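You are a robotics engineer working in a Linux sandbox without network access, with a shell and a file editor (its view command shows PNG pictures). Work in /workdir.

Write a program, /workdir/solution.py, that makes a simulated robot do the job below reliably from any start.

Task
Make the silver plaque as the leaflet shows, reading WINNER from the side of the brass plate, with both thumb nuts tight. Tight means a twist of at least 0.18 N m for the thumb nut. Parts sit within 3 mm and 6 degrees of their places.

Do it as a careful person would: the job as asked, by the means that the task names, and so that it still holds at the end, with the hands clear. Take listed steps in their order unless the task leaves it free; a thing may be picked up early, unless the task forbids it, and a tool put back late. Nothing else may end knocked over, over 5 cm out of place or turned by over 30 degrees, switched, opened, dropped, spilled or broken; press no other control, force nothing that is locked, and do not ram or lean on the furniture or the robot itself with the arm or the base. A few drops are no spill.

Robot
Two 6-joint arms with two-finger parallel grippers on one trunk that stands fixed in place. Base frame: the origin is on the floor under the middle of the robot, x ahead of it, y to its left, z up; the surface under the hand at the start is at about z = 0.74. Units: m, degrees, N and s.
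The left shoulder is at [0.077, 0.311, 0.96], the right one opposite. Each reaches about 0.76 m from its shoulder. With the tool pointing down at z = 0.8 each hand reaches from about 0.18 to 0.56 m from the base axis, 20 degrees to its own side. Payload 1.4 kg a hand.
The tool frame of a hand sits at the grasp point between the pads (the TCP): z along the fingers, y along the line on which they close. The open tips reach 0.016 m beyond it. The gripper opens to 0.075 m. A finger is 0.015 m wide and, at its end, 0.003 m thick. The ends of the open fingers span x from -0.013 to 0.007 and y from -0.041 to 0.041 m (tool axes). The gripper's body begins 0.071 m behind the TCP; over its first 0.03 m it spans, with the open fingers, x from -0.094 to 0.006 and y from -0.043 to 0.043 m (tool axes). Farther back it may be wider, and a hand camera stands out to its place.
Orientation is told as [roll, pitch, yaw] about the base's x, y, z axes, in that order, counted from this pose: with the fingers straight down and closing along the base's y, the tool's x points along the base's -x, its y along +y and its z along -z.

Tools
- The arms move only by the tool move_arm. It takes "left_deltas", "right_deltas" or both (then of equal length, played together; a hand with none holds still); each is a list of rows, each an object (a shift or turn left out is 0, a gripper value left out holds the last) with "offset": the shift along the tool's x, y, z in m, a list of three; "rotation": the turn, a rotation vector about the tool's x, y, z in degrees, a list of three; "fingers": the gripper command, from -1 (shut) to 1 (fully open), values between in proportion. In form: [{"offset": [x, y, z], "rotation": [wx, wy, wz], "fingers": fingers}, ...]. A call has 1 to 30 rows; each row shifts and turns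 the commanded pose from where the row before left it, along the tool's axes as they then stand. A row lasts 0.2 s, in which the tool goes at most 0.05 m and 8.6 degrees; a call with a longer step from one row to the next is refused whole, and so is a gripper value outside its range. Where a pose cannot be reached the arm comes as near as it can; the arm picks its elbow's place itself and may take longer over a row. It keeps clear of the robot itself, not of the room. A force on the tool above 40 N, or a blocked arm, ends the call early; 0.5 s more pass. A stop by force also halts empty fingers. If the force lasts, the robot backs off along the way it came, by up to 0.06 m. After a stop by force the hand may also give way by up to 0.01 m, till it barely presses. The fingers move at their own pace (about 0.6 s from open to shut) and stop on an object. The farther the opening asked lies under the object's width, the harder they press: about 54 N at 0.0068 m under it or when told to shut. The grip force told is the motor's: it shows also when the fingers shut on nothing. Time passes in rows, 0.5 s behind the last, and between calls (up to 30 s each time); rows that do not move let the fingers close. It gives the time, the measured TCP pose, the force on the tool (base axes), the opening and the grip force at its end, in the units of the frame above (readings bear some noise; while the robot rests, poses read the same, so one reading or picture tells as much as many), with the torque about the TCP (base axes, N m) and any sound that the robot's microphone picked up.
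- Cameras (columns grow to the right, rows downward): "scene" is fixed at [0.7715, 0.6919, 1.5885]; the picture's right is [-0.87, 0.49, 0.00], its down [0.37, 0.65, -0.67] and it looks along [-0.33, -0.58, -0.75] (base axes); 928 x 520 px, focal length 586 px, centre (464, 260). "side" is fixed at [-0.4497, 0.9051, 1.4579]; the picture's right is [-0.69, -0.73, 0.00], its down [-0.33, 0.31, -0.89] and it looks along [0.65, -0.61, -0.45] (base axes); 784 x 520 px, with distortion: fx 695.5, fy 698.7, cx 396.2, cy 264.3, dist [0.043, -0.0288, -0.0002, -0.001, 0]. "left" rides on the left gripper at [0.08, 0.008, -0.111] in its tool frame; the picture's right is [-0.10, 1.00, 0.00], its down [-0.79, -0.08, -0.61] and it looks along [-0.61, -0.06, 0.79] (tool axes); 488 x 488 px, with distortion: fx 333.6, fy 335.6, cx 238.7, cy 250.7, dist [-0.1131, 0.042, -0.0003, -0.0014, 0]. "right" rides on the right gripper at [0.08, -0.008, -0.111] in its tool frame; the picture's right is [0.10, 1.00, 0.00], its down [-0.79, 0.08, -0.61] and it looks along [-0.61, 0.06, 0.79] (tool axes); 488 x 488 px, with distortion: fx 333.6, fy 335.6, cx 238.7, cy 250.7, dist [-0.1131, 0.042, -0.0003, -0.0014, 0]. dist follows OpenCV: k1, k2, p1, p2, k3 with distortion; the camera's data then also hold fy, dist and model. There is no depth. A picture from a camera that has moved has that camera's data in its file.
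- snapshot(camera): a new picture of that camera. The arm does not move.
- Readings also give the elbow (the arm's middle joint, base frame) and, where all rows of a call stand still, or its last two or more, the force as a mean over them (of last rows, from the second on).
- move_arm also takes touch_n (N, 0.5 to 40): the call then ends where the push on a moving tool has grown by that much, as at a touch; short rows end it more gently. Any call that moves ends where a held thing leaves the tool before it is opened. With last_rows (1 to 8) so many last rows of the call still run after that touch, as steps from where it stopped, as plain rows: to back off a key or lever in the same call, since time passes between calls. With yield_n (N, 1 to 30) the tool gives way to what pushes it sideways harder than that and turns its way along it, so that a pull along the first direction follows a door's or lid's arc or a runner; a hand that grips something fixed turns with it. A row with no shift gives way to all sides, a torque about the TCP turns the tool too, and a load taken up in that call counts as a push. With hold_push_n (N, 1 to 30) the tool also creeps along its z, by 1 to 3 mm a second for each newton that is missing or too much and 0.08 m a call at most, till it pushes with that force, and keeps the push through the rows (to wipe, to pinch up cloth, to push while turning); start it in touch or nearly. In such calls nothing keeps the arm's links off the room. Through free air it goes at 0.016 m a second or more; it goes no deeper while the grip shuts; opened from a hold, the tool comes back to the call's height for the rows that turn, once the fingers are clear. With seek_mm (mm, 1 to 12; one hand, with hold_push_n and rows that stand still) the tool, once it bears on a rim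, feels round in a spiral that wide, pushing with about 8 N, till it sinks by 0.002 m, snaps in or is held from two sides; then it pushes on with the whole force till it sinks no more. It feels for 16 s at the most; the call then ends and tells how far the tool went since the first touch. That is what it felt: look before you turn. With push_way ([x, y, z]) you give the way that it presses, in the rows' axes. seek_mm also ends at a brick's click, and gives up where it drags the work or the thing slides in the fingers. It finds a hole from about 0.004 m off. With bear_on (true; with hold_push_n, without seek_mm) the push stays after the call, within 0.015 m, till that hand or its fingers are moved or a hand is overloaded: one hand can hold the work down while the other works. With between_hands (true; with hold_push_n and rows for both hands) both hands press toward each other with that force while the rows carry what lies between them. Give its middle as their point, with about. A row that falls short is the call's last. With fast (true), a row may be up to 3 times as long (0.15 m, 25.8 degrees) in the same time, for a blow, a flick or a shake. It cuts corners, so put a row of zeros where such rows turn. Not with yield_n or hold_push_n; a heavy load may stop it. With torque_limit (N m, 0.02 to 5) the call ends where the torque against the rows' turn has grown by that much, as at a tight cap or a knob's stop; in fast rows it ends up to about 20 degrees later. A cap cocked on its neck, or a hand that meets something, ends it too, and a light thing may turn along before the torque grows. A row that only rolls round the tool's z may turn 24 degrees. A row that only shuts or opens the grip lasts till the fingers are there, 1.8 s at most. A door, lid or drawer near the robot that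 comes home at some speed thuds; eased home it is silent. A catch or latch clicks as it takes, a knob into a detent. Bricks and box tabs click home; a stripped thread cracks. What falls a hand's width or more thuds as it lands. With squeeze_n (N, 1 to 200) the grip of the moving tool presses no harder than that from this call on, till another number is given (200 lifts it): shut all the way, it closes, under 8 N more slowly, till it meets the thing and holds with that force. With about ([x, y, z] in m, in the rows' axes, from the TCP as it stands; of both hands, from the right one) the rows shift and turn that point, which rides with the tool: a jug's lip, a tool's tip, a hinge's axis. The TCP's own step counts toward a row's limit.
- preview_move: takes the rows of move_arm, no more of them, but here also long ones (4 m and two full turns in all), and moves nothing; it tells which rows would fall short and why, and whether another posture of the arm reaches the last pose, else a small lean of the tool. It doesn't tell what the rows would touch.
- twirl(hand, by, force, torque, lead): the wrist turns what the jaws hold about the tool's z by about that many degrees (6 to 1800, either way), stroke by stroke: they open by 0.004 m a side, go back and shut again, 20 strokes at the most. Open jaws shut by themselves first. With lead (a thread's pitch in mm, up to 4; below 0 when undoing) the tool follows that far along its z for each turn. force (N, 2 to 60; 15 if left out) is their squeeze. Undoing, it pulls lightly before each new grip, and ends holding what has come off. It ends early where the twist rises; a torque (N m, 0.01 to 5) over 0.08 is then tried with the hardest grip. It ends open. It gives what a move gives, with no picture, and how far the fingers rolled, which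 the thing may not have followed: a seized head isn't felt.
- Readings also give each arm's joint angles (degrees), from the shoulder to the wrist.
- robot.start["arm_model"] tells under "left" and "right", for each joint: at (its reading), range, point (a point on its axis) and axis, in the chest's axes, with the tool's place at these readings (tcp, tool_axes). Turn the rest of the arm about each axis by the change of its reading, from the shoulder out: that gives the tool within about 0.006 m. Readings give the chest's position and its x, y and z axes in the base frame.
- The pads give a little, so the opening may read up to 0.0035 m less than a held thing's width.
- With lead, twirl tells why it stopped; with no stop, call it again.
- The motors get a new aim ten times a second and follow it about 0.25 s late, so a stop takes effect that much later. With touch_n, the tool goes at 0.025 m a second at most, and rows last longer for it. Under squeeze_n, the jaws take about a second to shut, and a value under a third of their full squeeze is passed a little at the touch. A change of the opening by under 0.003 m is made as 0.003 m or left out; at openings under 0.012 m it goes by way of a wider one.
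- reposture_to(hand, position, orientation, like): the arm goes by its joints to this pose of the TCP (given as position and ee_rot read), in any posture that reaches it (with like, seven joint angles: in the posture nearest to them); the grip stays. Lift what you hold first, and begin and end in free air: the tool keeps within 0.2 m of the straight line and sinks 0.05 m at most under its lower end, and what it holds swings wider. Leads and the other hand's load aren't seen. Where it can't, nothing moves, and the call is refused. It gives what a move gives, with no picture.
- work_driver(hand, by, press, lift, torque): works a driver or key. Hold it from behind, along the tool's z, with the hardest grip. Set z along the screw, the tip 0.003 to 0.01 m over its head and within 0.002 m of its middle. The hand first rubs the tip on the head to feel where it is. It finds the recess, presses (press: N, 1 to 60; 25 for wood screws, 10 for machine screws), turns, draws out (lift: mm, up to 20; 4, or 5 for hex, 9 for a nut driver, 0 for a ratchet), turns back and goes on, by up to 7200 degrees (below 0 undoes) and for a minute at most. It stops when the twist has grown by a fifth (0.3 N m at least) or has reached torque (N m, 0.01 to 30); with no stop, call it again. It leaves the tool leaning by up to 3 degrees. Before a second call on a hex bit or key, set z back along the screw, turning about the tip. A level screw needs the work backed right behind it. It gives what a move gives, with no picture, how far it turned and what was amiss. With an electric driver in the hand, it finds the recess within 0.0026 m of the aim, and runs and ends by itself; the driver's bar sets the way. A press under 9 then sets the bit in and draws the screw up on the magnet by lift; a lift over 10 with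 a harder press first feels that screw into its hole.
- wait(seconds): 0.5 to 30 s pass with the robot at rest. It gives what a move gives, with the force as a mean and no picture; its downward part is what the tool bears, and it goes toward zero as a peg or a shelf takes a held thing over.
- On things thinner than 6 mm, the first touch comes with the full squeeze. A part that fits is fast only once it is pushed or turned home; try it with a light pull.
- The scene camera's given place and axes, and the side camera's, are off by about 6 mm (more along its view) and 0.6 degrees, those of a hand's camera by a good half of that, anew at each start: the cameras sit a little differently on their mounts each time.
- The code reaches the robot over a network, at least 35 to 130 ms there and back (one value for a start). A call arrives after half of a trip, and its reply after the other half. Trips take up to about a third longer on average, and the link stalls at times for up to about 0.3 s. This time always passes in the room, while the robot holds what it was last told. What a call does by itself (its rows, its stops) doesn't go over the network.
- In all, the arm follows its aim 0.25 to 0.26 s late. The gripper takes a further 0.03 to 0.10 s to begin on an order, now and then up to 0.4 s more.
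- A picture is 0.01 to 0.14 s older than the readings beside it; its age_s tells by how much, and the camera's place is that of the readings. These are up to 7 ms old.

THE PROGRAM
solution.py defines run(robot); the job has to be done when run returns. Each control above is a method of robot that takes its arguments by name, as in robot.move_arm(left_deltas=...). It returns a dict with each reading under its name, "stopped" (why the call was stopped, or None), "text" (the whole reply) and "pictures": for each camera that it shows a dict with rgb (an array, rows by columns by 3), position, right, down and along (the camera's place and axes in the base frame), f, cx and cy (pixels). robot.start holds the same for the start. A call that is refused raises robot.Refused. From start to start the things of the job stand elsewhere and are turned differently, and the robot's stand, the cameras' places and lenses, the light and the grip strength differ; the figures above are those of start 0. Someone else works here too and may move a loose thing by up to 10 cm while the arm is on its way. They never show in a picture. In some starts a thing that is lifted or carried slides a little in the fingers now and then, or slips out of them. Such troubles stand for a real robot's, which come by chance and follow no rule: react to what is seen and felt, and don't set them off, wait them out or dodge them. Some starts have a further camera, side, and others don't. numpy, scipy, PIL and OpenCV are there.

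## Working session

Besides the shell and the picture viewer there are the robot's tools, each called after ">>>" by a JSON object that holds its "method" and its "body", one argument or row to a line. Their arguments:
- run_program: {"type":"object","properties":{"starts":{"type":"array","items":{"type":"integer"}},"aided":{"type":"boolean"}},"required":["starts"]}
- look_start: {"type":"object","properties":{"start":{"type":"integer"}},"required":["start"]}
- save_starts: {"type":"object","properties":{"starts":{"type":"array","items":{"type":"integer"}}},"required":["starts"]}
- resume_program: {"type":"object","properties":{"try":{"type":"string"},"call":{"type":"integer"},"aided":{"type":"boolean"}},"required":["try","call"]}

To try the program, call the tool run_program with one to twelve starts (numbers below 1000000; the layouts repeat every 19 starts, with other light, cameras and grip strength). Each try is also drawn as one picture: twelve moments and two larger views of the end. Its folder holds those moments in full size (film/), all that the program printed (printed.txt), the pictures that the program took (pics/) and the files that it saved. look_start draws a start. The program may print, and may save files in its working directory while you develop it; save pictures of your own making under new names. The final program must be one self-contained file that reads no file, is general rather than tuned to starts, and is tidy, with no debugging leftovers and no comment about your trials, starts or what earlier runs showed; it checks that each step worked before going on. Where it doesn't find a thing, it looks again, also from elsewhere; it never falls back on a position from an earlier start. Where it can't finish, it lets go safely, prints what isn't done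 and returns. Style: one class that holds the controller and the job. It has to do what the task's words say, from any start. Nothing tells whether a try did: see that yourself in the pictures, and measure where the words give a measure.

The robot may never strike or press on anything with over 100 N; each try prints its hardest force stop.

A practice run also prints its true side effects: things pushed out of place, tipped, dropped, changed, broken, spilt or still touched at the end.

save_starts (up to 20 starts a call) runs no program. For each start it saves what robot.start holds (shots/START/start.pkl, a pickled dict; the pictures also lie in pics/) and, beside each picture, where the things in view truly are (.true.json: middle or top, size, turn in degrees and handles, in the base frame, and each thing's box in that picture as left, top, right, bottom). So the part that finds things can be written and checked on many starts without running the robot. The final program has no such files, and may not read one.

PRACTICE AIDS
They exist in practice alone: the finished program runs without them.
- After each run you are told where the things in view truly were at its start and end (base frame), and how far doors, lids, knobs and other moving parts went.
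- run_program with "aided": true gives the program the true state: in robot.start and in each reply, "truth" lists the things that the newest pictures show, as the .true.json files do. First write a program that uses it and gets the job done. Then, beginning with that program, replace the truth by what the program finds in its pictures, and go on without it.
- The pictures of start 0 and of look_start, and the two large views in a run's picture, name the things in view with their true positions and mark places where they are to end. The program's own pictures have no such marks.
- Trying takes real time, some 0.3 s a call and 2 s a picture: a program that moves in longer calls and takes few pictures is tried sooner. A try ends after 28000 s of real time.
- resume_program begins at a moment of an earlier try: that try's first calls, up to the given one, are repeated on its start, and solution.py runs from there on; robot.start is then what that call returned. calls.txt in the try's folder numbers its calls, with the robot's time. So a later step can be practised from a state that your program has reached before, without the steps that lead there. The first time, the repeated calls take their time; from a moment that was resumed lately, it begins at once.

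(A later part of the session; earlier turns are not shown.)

View /workdir/tmp/m.png

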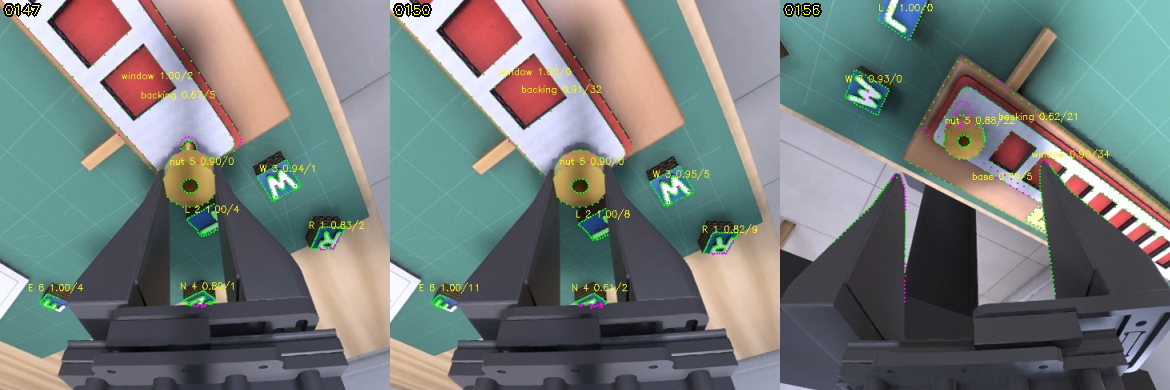

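```bash
cd /workdir; ls; wc -l src/*.py; cat src/a_head.py; cat src/b_shapes.py
```

```text
dev
pics
runs
shots
solution.py
src
start0
tmp
  165 src/a_head.py
  143 src/b_shapes.py
  257 src/c_core.py
  181 src/d_vision.py
  186 src/e_find.py
  278 src/f_move.py
  154 src/g_hold.py
  196 src/h_job.py
 1560 total
"""Builds the silver WINNER plaque.

The hand cameras track the parts by their edges. One Kalman filter holds the
poses of all parts together with the errors of both arms, so that the arms are
calibrated as they work. The base is lifted onto the strip rest, where the
hands reach it from straight above, and is carried home when it is finished.

Shapes are written in millimetres and degrees; poses are 4x4 matrices in metres.
A part's x runs the way that the plaque is read, its y up the letters.
"""
from itertools import product
from types import SimpleNamespace

import cv2
import numpy as np
from scipy.spatial import ConvexHull

MM, DEG = 1e-3, np.pi / 180
HANDS = ('left', 'right')
JOINTS = [0, 1, 3, 4, 5, 6]
UPRIGHT = np.array([0, 0, 0, 0, 90 * DEG, 0])
DOWN = np.diag([-1.0, 1, -1, 1])
TABLE = 0.74
OPEN = 75
LAG = np.array([0.28, 0.8, 0.7, 0.5, 0.45, 0.35]) * DEG
STIFFNESS = np.array([80, 80, 80, 13, 13, 13])
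STUD, PITCH, STRIP = 168, 35, 8
BIG = ('backing', 'window', 'base')
HOVER, REGRASP = 32, 4
FAR, NEAR = 63, -12
TILES = {1: 'W', 2: 'I', 3: 'N', 4: 'N', 5: 'E', 6: 'R', 0: 'star', 7: 'star'}
TWIST = 0.35
RED, SILVER, BLUE, INK, BRASS, WOOD, ANY = range(7)


def shift(x=0, y=0, z=0):
    """A translation by millimetres."""
    pose = np.eye(4)
    pose[:3, 3] = x * MM, y * MM, z * MM
    return pose


def step(six):
    """The pose of a translation (m) and a rotation vector (rad)."""
    pose = np.eye(4)
    pose[:3, :3] = cv2.Rodrigues(np.array(six[3:], float))[0]
    pose[:3, 3] = six[:3]
    return pose


def turn(axis, degrees):
    """A rotation about 'x', 'y' or 'z'."""
    return step(np.eye(6)[3 + 'xyz'.index(axis)] * degrees * DEG)


def inv(pose):
    return np.linalg.inv(pose)


def gap(start, end):
    """The six numbers for which start @ step(six) is end."""
    pose = inv(start) @ end
    return np.r_[pose[:3, 3], cv2.Rodrigues(pose[:3, :3].copy())[0].ravel()]


def adjoint(pose):
    """Maps a small step of a frame to that of a frame fixed to it at pose."""
    matrix = np.zeros((6, 6))
    matrix[:3, :3] = matrix[3:, 3:] = pose[:3, :3].T
    matrix[:3, 3:] = pose[:3, :3].T @ np.cross(np.eye(3), pose[:3, 3]).T
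    return matrix


def spread(millimetres, degrees):
    """Standard deviations of a pose; each argument is one number or three."""
    return np.r_[np.ones(3) * millimetres * MM, np.ones(3) * degrees * DEG]


def turned(sigma, pose):
    """The covariance, in a pose's own axes, of deviations along its parent's axes."""
    axes = np.kron(np.eye(2), pose[:3, :3])
    return axes.T * sigma ** 2 @ axes


def carry(pose, points):
    return points @ np.swapaxes(pose[..., :3, :3], -1, -2) + pose[..., None, :3, 3]


def unit(vectors):
    return vectors / (np.linalg.norm(vectors, axis=-1, keepdims=True) + 1e-12)


def tilt_of(pose):
    """The angle in degrees between a pose's z and that of its parent."""
    return np.arccos(np.clip(pose[..., 2, 2], -1, 1)) / DEG


def lookup(image, pixels):
    """The image's values at an array of pixel positions."""
    pixels = np.asarray(pixels, np.float32)
    rows = pixels.reshape(-1, pixels.shape[-2], 2)
    values = cv2.remap(image, rows, None, cv2.INTER_LINEAR, borderMode=cv2.BORDER_REPLICATE)
    return values.reshape(pixels.shape[:-1] + image.shape[2:])


def oblong(length, width, x=0, y=0, radius=0):
    corners = np.array([[1, -1], [1, 1], [-1, 1], [-1, -1]]) * [length / 2 - radius, width / 2 - radius]
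    if radius:
        angles = (np.arange(4)[:, None] + np.linspace(-1, 0, 4)) * np.pi / 2
        corners = corners[:, None] + radius * np.stack([np.cos(angles), np.sin(angles)], -1)
    return corners.reshape(-1, 2) + [x, y]


def circle(radius, x=0, sides=16):
    """A polygon whose sides touch the circle."""
    angles = np.arange(sides) * 2 * np.pi / sides
    return radius / np.cos(np.pi / sides) * np.c_[np.cos(angles), np.sin(angles)] + [x, 0]


def edge(start, end, colour, spacing=3, seen=(0, 0, 0), unseen=(0, 0, 0), radius=0):
    """Samples of a straight edge that has the colour on its left.

    A row holds point, direction, the normal of a face that has to be seen, that of
    one that has to be unseen, the radius to which the edge is rounded, and colour.
    """
    start, end = np.array(start, float), np.array(end, float)
    count = max(1, round(np.linalg.norm(end - start) / spacing))
    return np.array([[*(start + (end - start) * (k + 0.5) / count) * MM, *unit(end - start),
                      *seen, *unseen, radius * MM, colour] for k in range(count)])


def rim(outline, z, colour, spacing=3, hole=False, facing=1, radius=0):
    """Samples round a level face; a rounded rim shows only against what is behind it."""
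    points = np.c_[outline, np.full(len(outline), z)][::-facing if hole else facing]
    return np.vstack([
        edge(a, b, colour, spacing, (0, 0, facing), np.cross(unit(b - a), (0, 0, bool(radius))), radius)
        for a, b in zip(points, np.roll(points, -1, 0))])


def barrel(x, radius, bottom, top, colour):
    """Samples of both outlines of an upright cylinder."""
    ends = [(x, 0, bottom), (x, 0, top)]
    return np.vstack([edge(*ends[::way], colour, 2, radius=radius) for way in (1, -1)])


def solid(corners):
    """The convex hull of the corners, as ten planes with outward normals."""
    planes = np.unique(ConvexHull(np.array(corners) * MM).equations.round(6), axis=0)
    return np.vstack([planes, np.tile([0, 0, 0, -1.0], (10 - len(planes), 1))])


def prism(outline, bottom, top):
    return solid([(x, y, z) for x, y in outline for z in (bottom, top)])


def cloud(outline, bottom, top, count=1):
    """Points round the lower and upper face of a prism."""
    ring = np.vstack([np.linspace(a, b, count, endpoint=False) for a, b in zip(outline, np.roll(outline, -1, 0))])
    return np.array([(x, y, z) for x, y in ring for z in (bottom, top)]) * MM


def model(edges=(), solids=(), **more):
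    return SimpleNamespace(edges=np.vstack([np.zeros((0, 14)), *edges]),
                           solids=np.array(solids).reshape(-1, 10, 4), **more)


STROKES = {
    'W': [[(-9, 10), (-4.5, -10), (0, 4), (4.5, -10), (9, 10)]],
    'I': [[(0, -10), (0, 10)], [(-4, 10), (4, 10)], [(-4, -10), (4, -10)]],
    'N': [[(-7, -10), (-7, 10), (7, -10), (7, 10)]],
    'E': [[(7, 10), (-6, 10), (-6, -10), (7, -10)], [(-6, 0), (4, 0)]],
    'R': [[(-6.5, -10), (-6.5, 10), (3, 10), (6.5, 7.5), (6.5, 2.5), (3, 0), (-6.5, 0)], [(0.5, 0), (7, -10)]],
    'T': [[(-8, 10), (8, 10)], [(0, 10), (0, -10)]],
    'L': [[(-6, 10), (-6, -10), (7, -10)]],
    'star': [],
}
TILE_GRID = np.array(list(product(np.linspace(-11, 11, 19), np.linspace(-13, 13, 23), [20]))) * MM
# Height, rear edge, front edge and thickness of a finger, from its tip to its root.
FINGER = np.array([(16, -7.5, 3, 2.5), (7, -14, 7, 4.2), (-12, -25, 8.5, 7.5), (-51, -49, 11.5, 24),
                   (-71, -55, 12, 24)])
TIP_CORNERS = np.array([(-7.5, 0, 16), (3, 0, 16)]) * MM
PALM = [(oblong(106, 112, -41), -111, -69), (oblong(84, 84, -44.5), -200, -111), (oblong(34, 40, 88), -135, -103)]


def grip_pose(yaw, tilt):
    """The tool's pose with the middle of its pads at the origin; at zero it points down and closes along y."""
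    return turn('z', yaw) @ turn('y', -tilt) @ DOWN @ shift(z=-11)


def low_grip(x, height, yaw, tilt):
    """A grip whose lowest fingertip corner is at that height."""
    pose = grip_pose(yaw, tilt)
    return shift(x, 0, height) @ shift(z=-carry(pose, TIP_CORNERS)[:, 2].min() / MM) @ pose


def grasps(cases):
    """Gathers cases of the tool's pose, the width, a cost and whether the part can be fitted when held so."""
    return SimpleNamespace(**dict(zip(('poses', 'widths', 'costs', 'fitting'), map(np.array, zip(*cases)))))


def all_round(widths, height, lean):
    """Grasps from every side of a small part, for its width at each yaw."""
    return grasps((shift(z=height) @ grip_pose(yaw, tilt), width, min(abs(tilt), 60) / 40,
                   abs(tilt) <= lean and width == widths[0])
                  for yaw, width in widths.items() for tilt in (*range(-140, 141, 10), 180, 160, -160))


def post_grasps(x, height, width):
    """Grasps of an upright round part of the base."""
    return grasps((low_grip(x, height, yaw, tilt), width, abs(tilt) / 60, True)
                  for yaw in range(0, 360, 10) for tilt in range(-50, 51, 5))


def tile_model(kind):
    """A blue tile with a raised sign, and the sign's pattern on TILE_GRID."""
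    image = np.zeros((400, 400), np.uint8)
    for stroke in STROKES[kind]:
        cv2.polylines(image, [np.int32(np.round(np.array(stroke) * 10 + 200))], False, 1, 42)
    if kind == 'star':
        points = circle(1, sides=12)[:, ::-1] * np.tile([[12.4], [6]], (6, 1))
        cv2.fillPoly(image, [np.int32(np.round(points * 10 + 200))], 1)
    edges = [rim(oblong(26, 30), 16, BLUE, 2.5)]
    for contour in cv2.findContours(image, cv2.RETR_LIST, cv2.CHAIN_APPROX_NONE)[0]:
        outline = cv2.approxPolyDP(contour, 1.5, True)[::-1, 0] / 10 - 20
        edges.append(rim(outline, 20, INK, 2.5))
    pattern = lookup(cv2.GaussianBlur(np.float32(image), (0, 0), 7), TILE_GRID[:, :2] / MM * 10 + 200)
    return model(edges, [prism(oblong(26, 30), 0, 16), prism(oblong(21, 24), 16, 20)],
                 points=cloud(oblong(26, 30), 0, 16), middle=np.array([0, 0, 10 * MM]), rests=[np.eye(4)],
                 pattern=unit(pattern - pattern.mean()), squeeze=20, weight=0.1,
                 grasps=all_round({0: 30, 90: 26, 180: 30, 270: 26}, 12, 30))


def strip_model(length, width, colour, windows, weight):
    edges = [rim(oblong(length, width, radius=5), STRIP, colour, 7)]
    edges += [rim(circle(4.35, x), STRIP, colour, hole=True) for x in (-STUD, STUD)]
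    edges += [rim(oblong(27, 31, (k - 3.5) * PITCH), STRIP, colour, 7, hole=True) for k in range(windows)]
    points = [cloud(oblong(span, width), 0, STRIP) for span in np.linspace(length / 12, length, 12)]
    cases = [(low_grip(x, 1.7, yaw, tilt), width, (x / 60) ** 2 + (tilt / 30) ** 2, True)
             for x in range(-120, 121, 10) for yaw in (0, 180) for tilt in range(-45, 46, 5)]
    return model(edges, [prism(oblong(length, width), 0, STRIP)], points=np.vstack(points), squeeze=45,
                 weight=weight, grasps=grasps(cases))


def base_model():
    """The origin lies on the wood, midway between the studs."""
    edges = [rim(oblong(381.4, 91.6, y=-14), -4, WOOD, 7, radius=4), rim(oblong(114.4, 22.2, y=-47), 0.7, BRASS, 5)]
    foot = np.c_[oblong(381.4, 91.6, y=-14), np.full(4, -18)]
    edges += [edge(a, b, WOOD, 7, np.cross(unit(b - a), (0, 0, 1)), (0, 0, -1), 4)
              for a, b in zip(foot, np.roll(foot, -1, 0))]
    edges += [barrel(x, 3.8, 2, 24, BRASS) for x in (-STUD, STUD)]
    solids = [prism(oblong(390, 100, y=-14), -22, 0)] + [prism(circle(4, x, 8), 0, 28) for x in (-STUD, STUD)]
    return model(edges, solids)


def nut_model():
    edges = [rim(circle(13.7, sides=24), 22, ANY), rim(circle(4.2), 22, ANY, hole=True),
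             rim(circle(13.7, sides=24), 10, ANY, facing=-1), rim(circle(9), 0, ANY, facing=-1),
             rim(circle(4.2), 0, ANY, hole=True, facing=-1),
             rim(circle(13.7, sides=24), 10, ANY), rim(circle(9), 0, ANY),
             rim(circle(13.7, sides=24), 22, ANY, facing=-1),
             barrel(0, 13.7, 11, 21, ANY), barrel(0, 9, 1, 9, ANY)]
    return model(edges, [prism(circle(12.8, sides=8), 10, 22), prism(circle(8.4, sides=8), 0, 10)],
                 points=np.vstack([cloud(circle(13.6, sides=12), 10, 22), cloud(circle(9, sides=12), 0, 10)]),
                 middle=np.array([0, 0, 14 * MM]), rests=[np.eye(4), turn('y', 90)], squeeze=30, weight=0.4,
                 grasps=all_round(dict.fromkeys(range(0, 360, 30), 27), 14.5, 0))


def finger_points(side, heights, count=2):
    sections = [[np.interp(-z, -FINGER[:, 0], column) for column in FINGER.T] for z in heights]
    return np.array([(x, side * y, z) for z, rear, front, thick in sections
                     for x in np.linspace(rear, front, count) for y in (0, thick)])


def jaws_model():
    """The outlines of the open fingers as the hand's own camera sees them."""
    edges = []
    for side in (-1, 1):
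        line = [(-39, 0, -35), (-25, 0, -12), (-14, 0, 7), (-7.5, 0, 16), (3, 0, 16),
                (3, 1.9, 16), (3.3, 3, 14.5), (6, 4.2, 7), (6, 7.5, -12), (6, 17, -35)]
        line = (np.array(line) + [0, OPEN / 2, 0]) * [1, side, 1]
        edges += [edge(a, b, ANY, 2) for a, b in zip(line, line[1:])]
    return model(edges)


FINGER_POINTS = finger_points(1, (16, 11, 6, 0, -8, -18, -32, -51), 5) * MM
PALM_POINTS = np.vstack([cloud(*part, 4) for part in PALM])
TILE_TURNS = np.array(
    [turn('z', yaw) for yaw in range(0, 360, 8)]
    + [turn('z', way) @ turn('x', 24) @ turn('z', yaw) for way in range(0, 360, 45) for yaw in range(0, 360, 10)]
    + [turn('z', way) @ turn('x', 90) @ turn('z', yaw) for way in range(0, 360, 12) for yaw in range(0, 360, 90)])
NUT_TURNS = np.array([np.eye(4), turn('y', 180)]
                     + [turn('z', way) @ turn('y', tilt) for way in range(0, 360, 24) for tilt in (65, 90)])
SPIRAL = np.array([(radius * np.cos(k * np.pi / 3), radius * np.sin(k * np.pi / 3), 3 - 0.3 * k)
                   for k, radius in enumerate(np.interp(range(21), (0, 2, 13, 20), (1, 3.5, 3.5, 0)))])
FIRMER = np.clip(np.linspace(-0.4, 1.2, len(SPIRAL)), 0, 1)
SLACK = spread(0.5, 0.12)
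EDGE_BLOOM = np.array([0.2, 0.27, 0, 0.2, 0, 0, 0])
MODELS = {kind: tile_model(kind) for kind in STROKES}
MODELS.update(
    nut=nut_model(), base=base_model(), jaws=jaws_model(), camera=model(),
    backing=strip_model(376, 58, RED, 0, 0.5), window=strip_model(368, 50, SILVER, 8, 0.3),
    rest=model(solids=[prism(bar, 0, 12) for bar in (oblong(12, 150, -147), oblong(12, 150, 147), oblong(294, 12))]),
    mat=model(solids=[prism(oblong(720, 560, y=175), -9, 0), prism(oblong(1800, 800, y=280), -40, -9)]),
    leaflet=model(solids=[solid([(x, y, z) for x in (-212, 212) for y, z in ((252, 0), (445, 268), (460, 0))])]),
    palm=model(solids=[prism(*part) for part in PALM[:2]]), guard=model(solids=[prism(oblong(230, 130), -290, -65)]))
MODELS.update({f'finger {side}': model(solids=[solid(finger_points(side, FINGER[k:k + 2, 0])) for k in range(4)])
               for side in (-1, 1)})
```

```bash
cd /workdir; cat src/c_core.py; cat dev/h.py; cat solution.py
```

```text
class PlaqueMaker:
    """The controller and the job."""

    def __init__(self, robot):
        self.robot = robot
        self.state = robot.start
        self.random = np.random.default_rng(0)
        self.errors, self.cov = np.zeros(0), np.zeros((0, 0))
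        self.arms, self.things, self.spare, self.found = {}, {}, [], 0
        for hand in HANDS:
            self.model_arm(hand)

    # ------------------------------------------------------------------ arms

    def model_arm(self, hand):
        """Sets up an arm's geometry, its unknown errors and what rides on its hand."""
        start = self.robot.start
        data = start['arm_model'][hand]
        chest, home = np.eye(4), np.eye(4)
        chest[:3] = np.array([*start['chest axes'], start['chest position']]).T
        home[:3] = np.array([*data['tool_axes'], data['tcp']]).T
        home = step(gap(np.eye(4), chest @ home))
        sigma = np.r_[np.full(6, 2.5 * DEG), np.array([0, 0.1, 0.15, 0.7, 1, 0.5]) * DEG, np.full(6, 0.08 * DEG),
                      spread(8, 0.7), SLACK]
        arm = self.arms[hand] = SimpleNamespace(
            home=home, zero=np.array(data['at'])[JOINTS] * DEG, limits=np.array(data['range'])[JOINTS] * DEG,
            points=carry(chest, np.array(data['point'])[JOINTS]),
            axes=unit(np.array(data['axis'])[JOINTS] @ chest[:3, :3].T),
            slots=self.allot(sigma), lag=LAG.copy(), weight=0, centre=np.zeros(3), side=1 if hand == 'left' else -1)
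        tool, axes, points = self.chain(hand, UPRIGHT)
        wrist = np.r_[points[5, :2], points[4, 2]]
        upper, fore = points[2] - points[1], points[3] - points[2]
        arm.shape = SimpleNamespace(
            foot=np.r_[points[0, :2], points[1, 2]], shoulder=points[1, 0] - points[0, 0],
            upper=np.hypot(*upper[::2]), fore=np.hypot(*fore[::2]), bend=np.arctan2(*fore[::2]),
            link=wrist[2] - points[3, 2], wrist=inv(tool) @ np.r_[wrist, 1], sense=np.sign(axes.sum(1)))
        arm.q = arm.looked = self.read_joints(hand)
        arm.aim = arm.q.copy()
        picture = start['pictures'][hand]
        camera = np.eye(4)
        camera[:3] = np.array([picture[key] for key in ('right', 'down', 'along', 'position')]).T
        mount = step(gap(self.read_pose(hand), camera))
        self.add(f'{hand} camera', 'camera', hand, mount, spread(3.5, 0.4))
        for kind in ('palm', 'guard', 'jaws', 'finger -1', 'finger 1'):
            self.add(f'{hand} {kind}', kind, hand, np.eye(4), np.zeros(6))
        self.take_readings(hand)

    def read_pose(self, hand):
        roll, pitch, yaw = self.state[f'{hand}_ee_rot']
        pose = turn('z', yaw) @ turn('y', pitch) @ turn('x', roll) @ DOWN
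        pose[:3, 3] = self.state[f'{hand}_position']
        return pose

    def read_joints(self, hand):
        """The joint readings, refined by the finer reading of the tool's pose."""
        q = np.array(self.state[f'{hand}_joint angles'])[JOINTS] * DEG
        return self.solve(lambda angles: self.nominal(hand, angles), self.read_pose(hand), q)[0]

    def take_readings(self, hand):
        arm = self.arms[hand]
        arm.q = self.read_joints(hand)
        arm.push = np.tanh((arm.aim - arm.q) / (0.1 * DEG))
        arm.opening = self.state[f'{hand}_gripper_width'] / MM
        arm.tool = None
        for side in (-1, 1):
            self.things[f'{hand} finger {side}'].local = shift(y=side * arm.opening / 2)

    def chain(self, hand, q):
        """The tool's pose and the joints' axes and points at these angles."""
        arm = self.arms[hand]
        pose, axes, points = np.eye(4), np.zeros((6, 3)), np.zeros((6, 3))
        for k in range(6):
            axes[k] = pose[:3, :3] @ arm.axes[k]
            points[k] = pose[:3, :3] @ arm.points[k] + pose[:3, 3]
            joint = np.eye(4)
            joint[:3, :3] = cv2.Rodrigues(arm.axes[k] * (q[k] - arm.zero[k]))[0]
            joint[:3, 3] = arm.points[k] - joint[:3, :3] @ arm.points[k]
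            pose = pose @ joint
        return pose @ arm.home, axes, points

    def nominal(self, hand, q):
        """The tool's pose as the robot reckons it, and its Jacobian in the tool's axes."""
        pose, axes, points = self.chain(hand, q)
        return pose, np.c_[np.cross(axes, pose[:3, 3] - points) @ pose[:3, :3], axes @ pose[:3, :3]].T

    def actual(self, hand, q, push=0):
        """The tool's true pose, with its Jacobian by the arm's errors.

        These are, six of each: the joints' offsets, their sag under the arm's weight,
        their backlash, the misplacement of the arm's foot, and a slack that fades.
        """
        arm = self.arms[hand]
        offset, sag, backlash, foot, slack = self.errors[arm.slots].reshape(5, 6)
        pose, axes, points = self.chain(hand, q)
        centres = np.array([(points[1] + points[2]) / 2, (points[2] + points[3]) / 2, points[3], points[4],
                            *carry(pose, np.array([(-0.04, 0, -0.1), arm.centre]))])
        weights = np.triu(np.ones((6, 6)), -1) * [15, 10, 4.5, 4, 7.5, arm.weight]
        levers = weights @ centres - weights.sum(1)[:, None] * points
        load = axes[:, 1] * levers[:, 0] - axes[:, 0] * levers[:, 1]
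        pose, jacobian = self.nominal(hand, q + offset + sag * load + backlash * push)
        stand = step(np.r_[arm.shape.foot, 0, 0, 0])
        reach = inv(stand) @ pose
        return (stand @ step(foot) @ reach @ step(slack),
                np.c_[jacobian, jacobian * load, jacobian * push, adjoint(reach), np.eye(6)])

    @staticmethod
    def solve(forward, target, q):
        """The angles near q at which forward gives the target, and what is left of the gap."""
        scale = np.array([1, 1, 1, 0.3, 0.3, 0.3])
        for _ in range(20):
            pose, jacobian = forward(q)
            error, jacobian = gap(pose, target) * scale, jacobian[:, :6] * scale[:, None]
            if np.abs(error).max() < 2e-5:
                break
            change = np.linalg.solve(jacobian.T @ jacobian + 2e-5 * np.eye(6), jacobian.T @ error)
            q = q + change * min(1, 0.3 / np.abs(change).max())
        return q, np.linalg.norm(error)

    def postures(self, hand, poses):
        """Rough angles for an array of true tool poses, and a cost that is infinite out of reach."""
        arm = self.arms[hand]
        shape = arm.shape
        offset, _, _, foot, _ = self.errors[arm.slots].reshape(5, 6)
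        poses = inv(step(np.r_[shape.foot, 0, 0, 0]) @ step(foot)) @ poses
        wrist = (poses @ shape.wrist)[..., :3]
        bearing = np.arctan2(wrist[..., 1], wrist[..., 0])
        cos, sin = np.cos(bearing)[..., None], np.sin(bearing)[..., None]
        ahead = poses[..., 0, :3] * cos + poses[..., 1, :3] * sin
        across = poses[..., 1, :3] * cos - poses[..., 0, :3] * sin
        pitch = np.arctan2(ahead[..., 2], poses[..., 2, 2]) % (2 * np.pi)
        out = np.hypot(wrist[..., 0], wrist[..., 1]) - shape.shoulder - shape.link * np.sin(pitch)
        up = wrist[..., 2] - shape.link * np.cos(pitch)
        span = np.hypot(out, up)
        elbow = np.arccos(np.clip((span ** 2 - shape.upper ** 2 - shape.fore ** 2)
                                  / (2 * shape.upper * shape.fore), -1, 1))
        shoulder = np.arctan2(out, up) - np.arctan2(shape.fore * np.sin(elbow),
                                                    shape.upper + shape.fore * np.cos(elbow))
        q = np.stack([bearing, shoulder, elbow - shape.bend, pitch - shoulder - elbow + shape.bend,
                      -np.arcsin(np.clip(across[..., 2], -1, 1)), np.arctan2(across[..., 0], across[..., 1])], -1)
        q = q * shape.sense + UPRIGHT - offset
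        room = np.minimum(q - arm.limits[:, 0], arm.limits[:, 1] - q).min(-1) / DEG
        spare = (shape.upper + shape.fore - span) / MM
        cost = np.exp(-np.maximum(room, 0) / 8) + 2 * np.exp(-np.maximum(spare, 0) / 18) \
            + 0.5 * (q[..., 4] - np.pi / 2) ** 2
        return q, np.where((room > 4) & (spare > 5) & (span > 0.16) & (out > 0.08), cost, np.inf)

    def angles(self, hand, pose, push=0):
        """The joint readings at which the tool truly has this pose, or the nearest that can be had."""
        arm = self.arms[hand]
        q = self.postures(hand, pose)[0]
        q[2] = max(q[2], 5 * DEG - arm.shape.bend)
        q = self.solve(lambda angles: self.actual(hand, angles, push), pose, q)[0]
        return self.bounded(hand, q)

    def bounded(self, hand, q):
        arm = self.arms[hand]
        lower = arm.limits[:, 0] + 0.5 * DEG
        lower[2] = 8 * DEG - arm.shape.bend
        return np.clip(q, lower, arm.limits[:, 1] - 0.5 * DEG)

    # ------------------------------------------------------------- estimator

    def allot(self, sigma):
        """Room in the filter for further unknowns."""
        size = len(self.errors)
        self.errors = np.pad(self.errors, (0, len(sigma)))
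        self.cov = np.pad(self.cov, (0, len(sigma))) + np.diag(np.pad(sigma, (size, 0)) ** 2)
        return slice(size, size + len(sigma))

    def add(self, name, kind, parent, local, sigma):
        slots = self.spare.pop() if self.spare else self.allot(np.zeros(6))
        self.things[name] = SimpleNamespace(kind=kind, model=MODELS[kind], slots=slots)
        self.attach(name, parent, sigma, local)

    def forget(self, name):
        self.spare.append(self.things.pop(name).slots)

    def attach(self, name, parent, sigma, local=None):
        """Lets a thing ride on a new parent, forgetting what tied it to the rest."""
        thing = self.things[name]
        thing.local = inv(self.where(parent)) @ self.where(name) if local is None else local
        thing.parent = parent
        self.cov[thing.slots, :] = self.cov[:, thing.slots] = 0
        self.loosen(name, sigma)

    def loosen(self, name, sigma):
        """Adds doubt to a thing's pose, given along its parent's axes."""
        thing = self.things[name]
        self.cov[thing.slots, thing.slots] += turned(sigma, thing.local)

    def tool(self, hand):
        arm = self.arms[hand]
        if arm.tool is None:
            arm.tool = self.actual(hand, arm.q, arm.push)
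        return arm.tool

    def where(self, name):
        """The pose of a thing or of a hand's tool in the base frame."""
        if name is None:
            return np.eye(4)
        if name in HANDS:
            return self.tool(name)[0]
        return self.where(self.things[name].parent) @ self.things[name].local

    def sensitivity(self, name):
        """How a pose changes, in its own axes, with the filter's unknowns."""
        jacobian = np.zeros((6, len(self.errors)))
        if name in HANDS:
            jacobian[:, self.arms[name].slots] = self.tool(name)[1]
        elif name is not None:
            thing = self.things[name]
            jacobian = adjoint(thing.local) @ self.sensitivity(thing.parent)
            jacobian[:, thing.slots] += np.eye(6)
        return jacobian

    def relative(self, origin, name):
        """A thing's pose in another's frame, with its Jacobian."""
        pose = inv(self.where(origin)) @ self.where(name)
        return pose, self.sensitivity(name) - adjoint(pose) @ self.sensitivity(origin)

    def update(self, jacobian, information, pull):
        """Takes in a measurement of a pose, given in information form."""
        shared = self.cov @ jacobian.T
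        gain = shared @ np.linalg.inv(np.eye(6) + information @ jacobian @ shared)
        self.cov -= gain @ information @ shared.T
        self.cov = (self.cov + self.cov.T) / 2
        change = gain @ pull
        for arm in self.arms.values():
            self.errors[arm.slots] += change[arm.slots]
            arm.tool = None
        for thing in self.things.values():
            thing.local = thing.local @ step(change[thing.slots])

    def fade_slack(self, hand):
        """What was learnt about an arm's slack holds only near where it was learnt."""
        arm = self.arms[hand]
        keep = np.exp(-np.sqrt(np.abs(arm.q - arm.looked).max() / (25 * DEG)))
        slots = slice(arm.slots.stop - 6, arm.slots.stop)
        self.errors[slots] *= keep
        self.cov[slots, :] *= keep
        self.cov[:, slots] *= keep
        self.cov[slots, slots] += np.diag(SLACK ** 2) * (1 - keep ** 2)
        arm.looked, arm.tool = arm.q, None

    def root(self, name):
        """The hand that a thing rides on, if any."""
        while name in self.things:
            name = self.things[name].parent
        return name

    def planes(self, names, origin=None):
        """The solids of these things, as planes in the frame of origin."""
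        frame = self.where(origin)
        return np.concatenate([np.zeros((0, 10, 4))] + [
            self.things[name].model.solids @ (inv(self.where(name)) @ frame) for name in names])

"""dev harness: logging, watchdog, checkpoints"""
import sys,os,pickle,time,faulthandler,traceback
sys.path.insert(0,'/workdir/dev')
from core import *
np.set_printoptions(precision=1,suppress=True,linewidth=190)
class Spy:
    def __init__(s,robot): s.r=robot; s.start=robot.start; s.Refused=robot.Refused; s.n=0; s.log=[]; s.truth={}; s.m=None
    def __getattr__(s,name):
        def f(**kw):
            s.n+=1;r=getattr(s.r,name)(**kw)
            for t in r.get('truth') or []: s.truth[t['name']+str(np.round(t.get('centre',[0]),1))]=t
            s.last_truth=r.get('truth')
            s.log.append(dict(n=s.n,kind=name,kw=kw,r={k:v for k,v in r.items() if k not in('pictures',)},aim={h:a.aim.copy() for h,a in s.m.arms.items()}))
            if r.get('stopped'): print(s.n,name,'STOPPED',r['stopped'],'|',r['text'][:260].replace('\n',' '))
            return r
        return f
class Dev(PlaqueMaker):
    def __init__(s,robot,limit=1500,resume=None):
        faulthandler.dump_traceback_later(limit,exit=True,file=open('watchdog.txt','w'))
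        s.t0=time.time();spy=Spy(robot);spy.m=s;os.makedirs('dbg',exist_ok=True)
        if resume:
            d=pickle.load(open(resume,'rb'));spy.n=d.pop('calls');s.__dict__.update(d);s.robot=spy;s.t0=time.time()
            for t in s.things.values(): t.model=MODELS[t.kind]
            for n,t in s.things.items():
                if len(t.model.edges) and t.kind!='jaws' and t.parent!='base': s.loosen(n,spread([1.5,1.5,.2],[.1,.05,.3]))
            for a in s.arms.values(): a.__dict__.setdefault('weight',0);a.__dict__.setdefault('centre',np.zeros(3))
        else: super().__init__(spy)
    def say(s,*a): print(f'[{s.robot.n} t={s.state["time"]:.0f} real={time.time()-s.t0:.0f}]',*a,flush=True)
    def dump(s):
        d={k:v for k,v in s.__dict__.items() if k not in('robot','last','marks','things')};d['calls']=s.robot.n
        d['things']={n:SimpleNamespace(**{k:v for k,v in t.__dict__.items() if k!='model'}) for n,t in s.things.items()}
        return d
    def check(s,tag): pickle.dump(s.dump(),open(f'ck_{s.robot.n}.pkl','wb'));s.say('CHECKPOINT',tag)
    def snapshot(s,hand):
        v=super().snapshot(hand);v.n=s.robot.n
        d=s.dump();d['cov']=np.float64(d['cov']);d['view']=(hand,dict(rgb=v.rgb.astype(np.uint8),f=v.lens[0,0],fy=v.lens[1,1],cx=v.lens[0,2],cy=v.lens[1,2],dist=v.dist))
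        d['state']={k:x for k,x in d['state'].items() if k!='pictures'}
        pickle.dump(d,open(f'dbg/{v.n:04d}.pkl','wb'))
        return v
    def track(s,view,name,doubt=None):
        ok=super().track(view,name,doubt)
        if hasattr(view,'n') and s.last is not None: view.__dict__.setdefault('marks',{})[name]=(ok,s.last)
        return ok
    def study(s,view,*a,**k):
        out=super().study(view,*a,**k);s.paint(view);return out
    def paint(s,view):
        im=view.rgb.astype(np.uint8)[...,::-1].copy()
        for n,(ok,r) in getattr(view,'marks',{}).items():
            for u,e,f in zip(r.targets,r.misses,r.found):
                x,y=np.clip(np.round(u).astype(int),0,486);im[y:y+2,x:x+2]=(0,255,0) if f and abs(e)<1 and ok else (255,0,255)
            if 'jaws' not in n: cv2.putText(im,f'{n} {r.share:.2f}/{r.strain:.0f}',tuple(np.clip(np.round(r.targets.mean(0)).astype(int)+[-25,-14],10,440).tolist()),0,.38,(0,255,255) if ok else (0,0,255),1)
        cv2.imwrite(f'dbg/{view.n:04d}.jpg',im)
    def sweep(s,ways,*a,**k):
        ok=super().sweep(ways,*a,**k);targets={h:w[-1] for h,w in ways.items()}
        if getattr(s,'loud',0):
            for h,T in targets.items():
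                W=s.where(h);g=gap(T,W);s.say('glide',h[0],'err',(W[:3,3]-T[:3,3])/MM,g[3:]/DEG,'F',s.state[h+'_contact_force'],'w',round(s.arms[h].opening,1),s.state[h+'_finger_force'],'wt %.1f'%s.arms[h].weight)
        return ok
    def settle(s,hand,T,tol):
        n=s.robot.n;e=super().settle(hand,T,tol);open('settle.txt','a').write(f'{s.robot.n} {s.robot.n-n} {gap(s.where(hand),T)[:3]/MM}\n');return e
    def finish(s):
        pickle.dump(s.robot.log,open('log.pkl','wb'));s.say('END')
    def report(s):
        for n,t in s.things.items():
            if hasattr(t.model,'middle'):
                T=s.where(n);print('  ',n,t.parent,s.middle(n)/MM,'yaw %.0f tilt %.0f'%(np.degrees(np.arctan2(T[1,0],T[0,0])),tilt_of(T)))
import sys; sys.path.insert(0,'/workdir/dev')
from h import *
def run(robot):
    m=Dev(robot,1500)
    try:
        m.calibrate();m.survey();m.say(m.loose())
        assert m.stack_backing()
        assert m.carry_base(shift(0,FAR,34),3,8)
        assert m.fit_strip('backing',0)
        assert m.fit_strip('window',8)
        assert m.carry_base(shift(0,NEAR,34),17.5,8)
        m.check('front')
        for end in(-1,1):
            stud=(m.where('base')@shift(end*STUD))[:3,3]
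            m.say(m.fit_nut(min(m.loose('nut'),key=lambda n:np.linalg.norm(m.middle(n)-stud)),end))
        m.check('nuts')
        for k,kind in TILES.items():
            if m.loose(kind): m.say(m.fit_tile(m.loose(kind)[0],k))
            assert not m.held('left') and not m.held('right')
    except Exception: traceback.print_exc(file=sys.stdout)
    m.finish()
```

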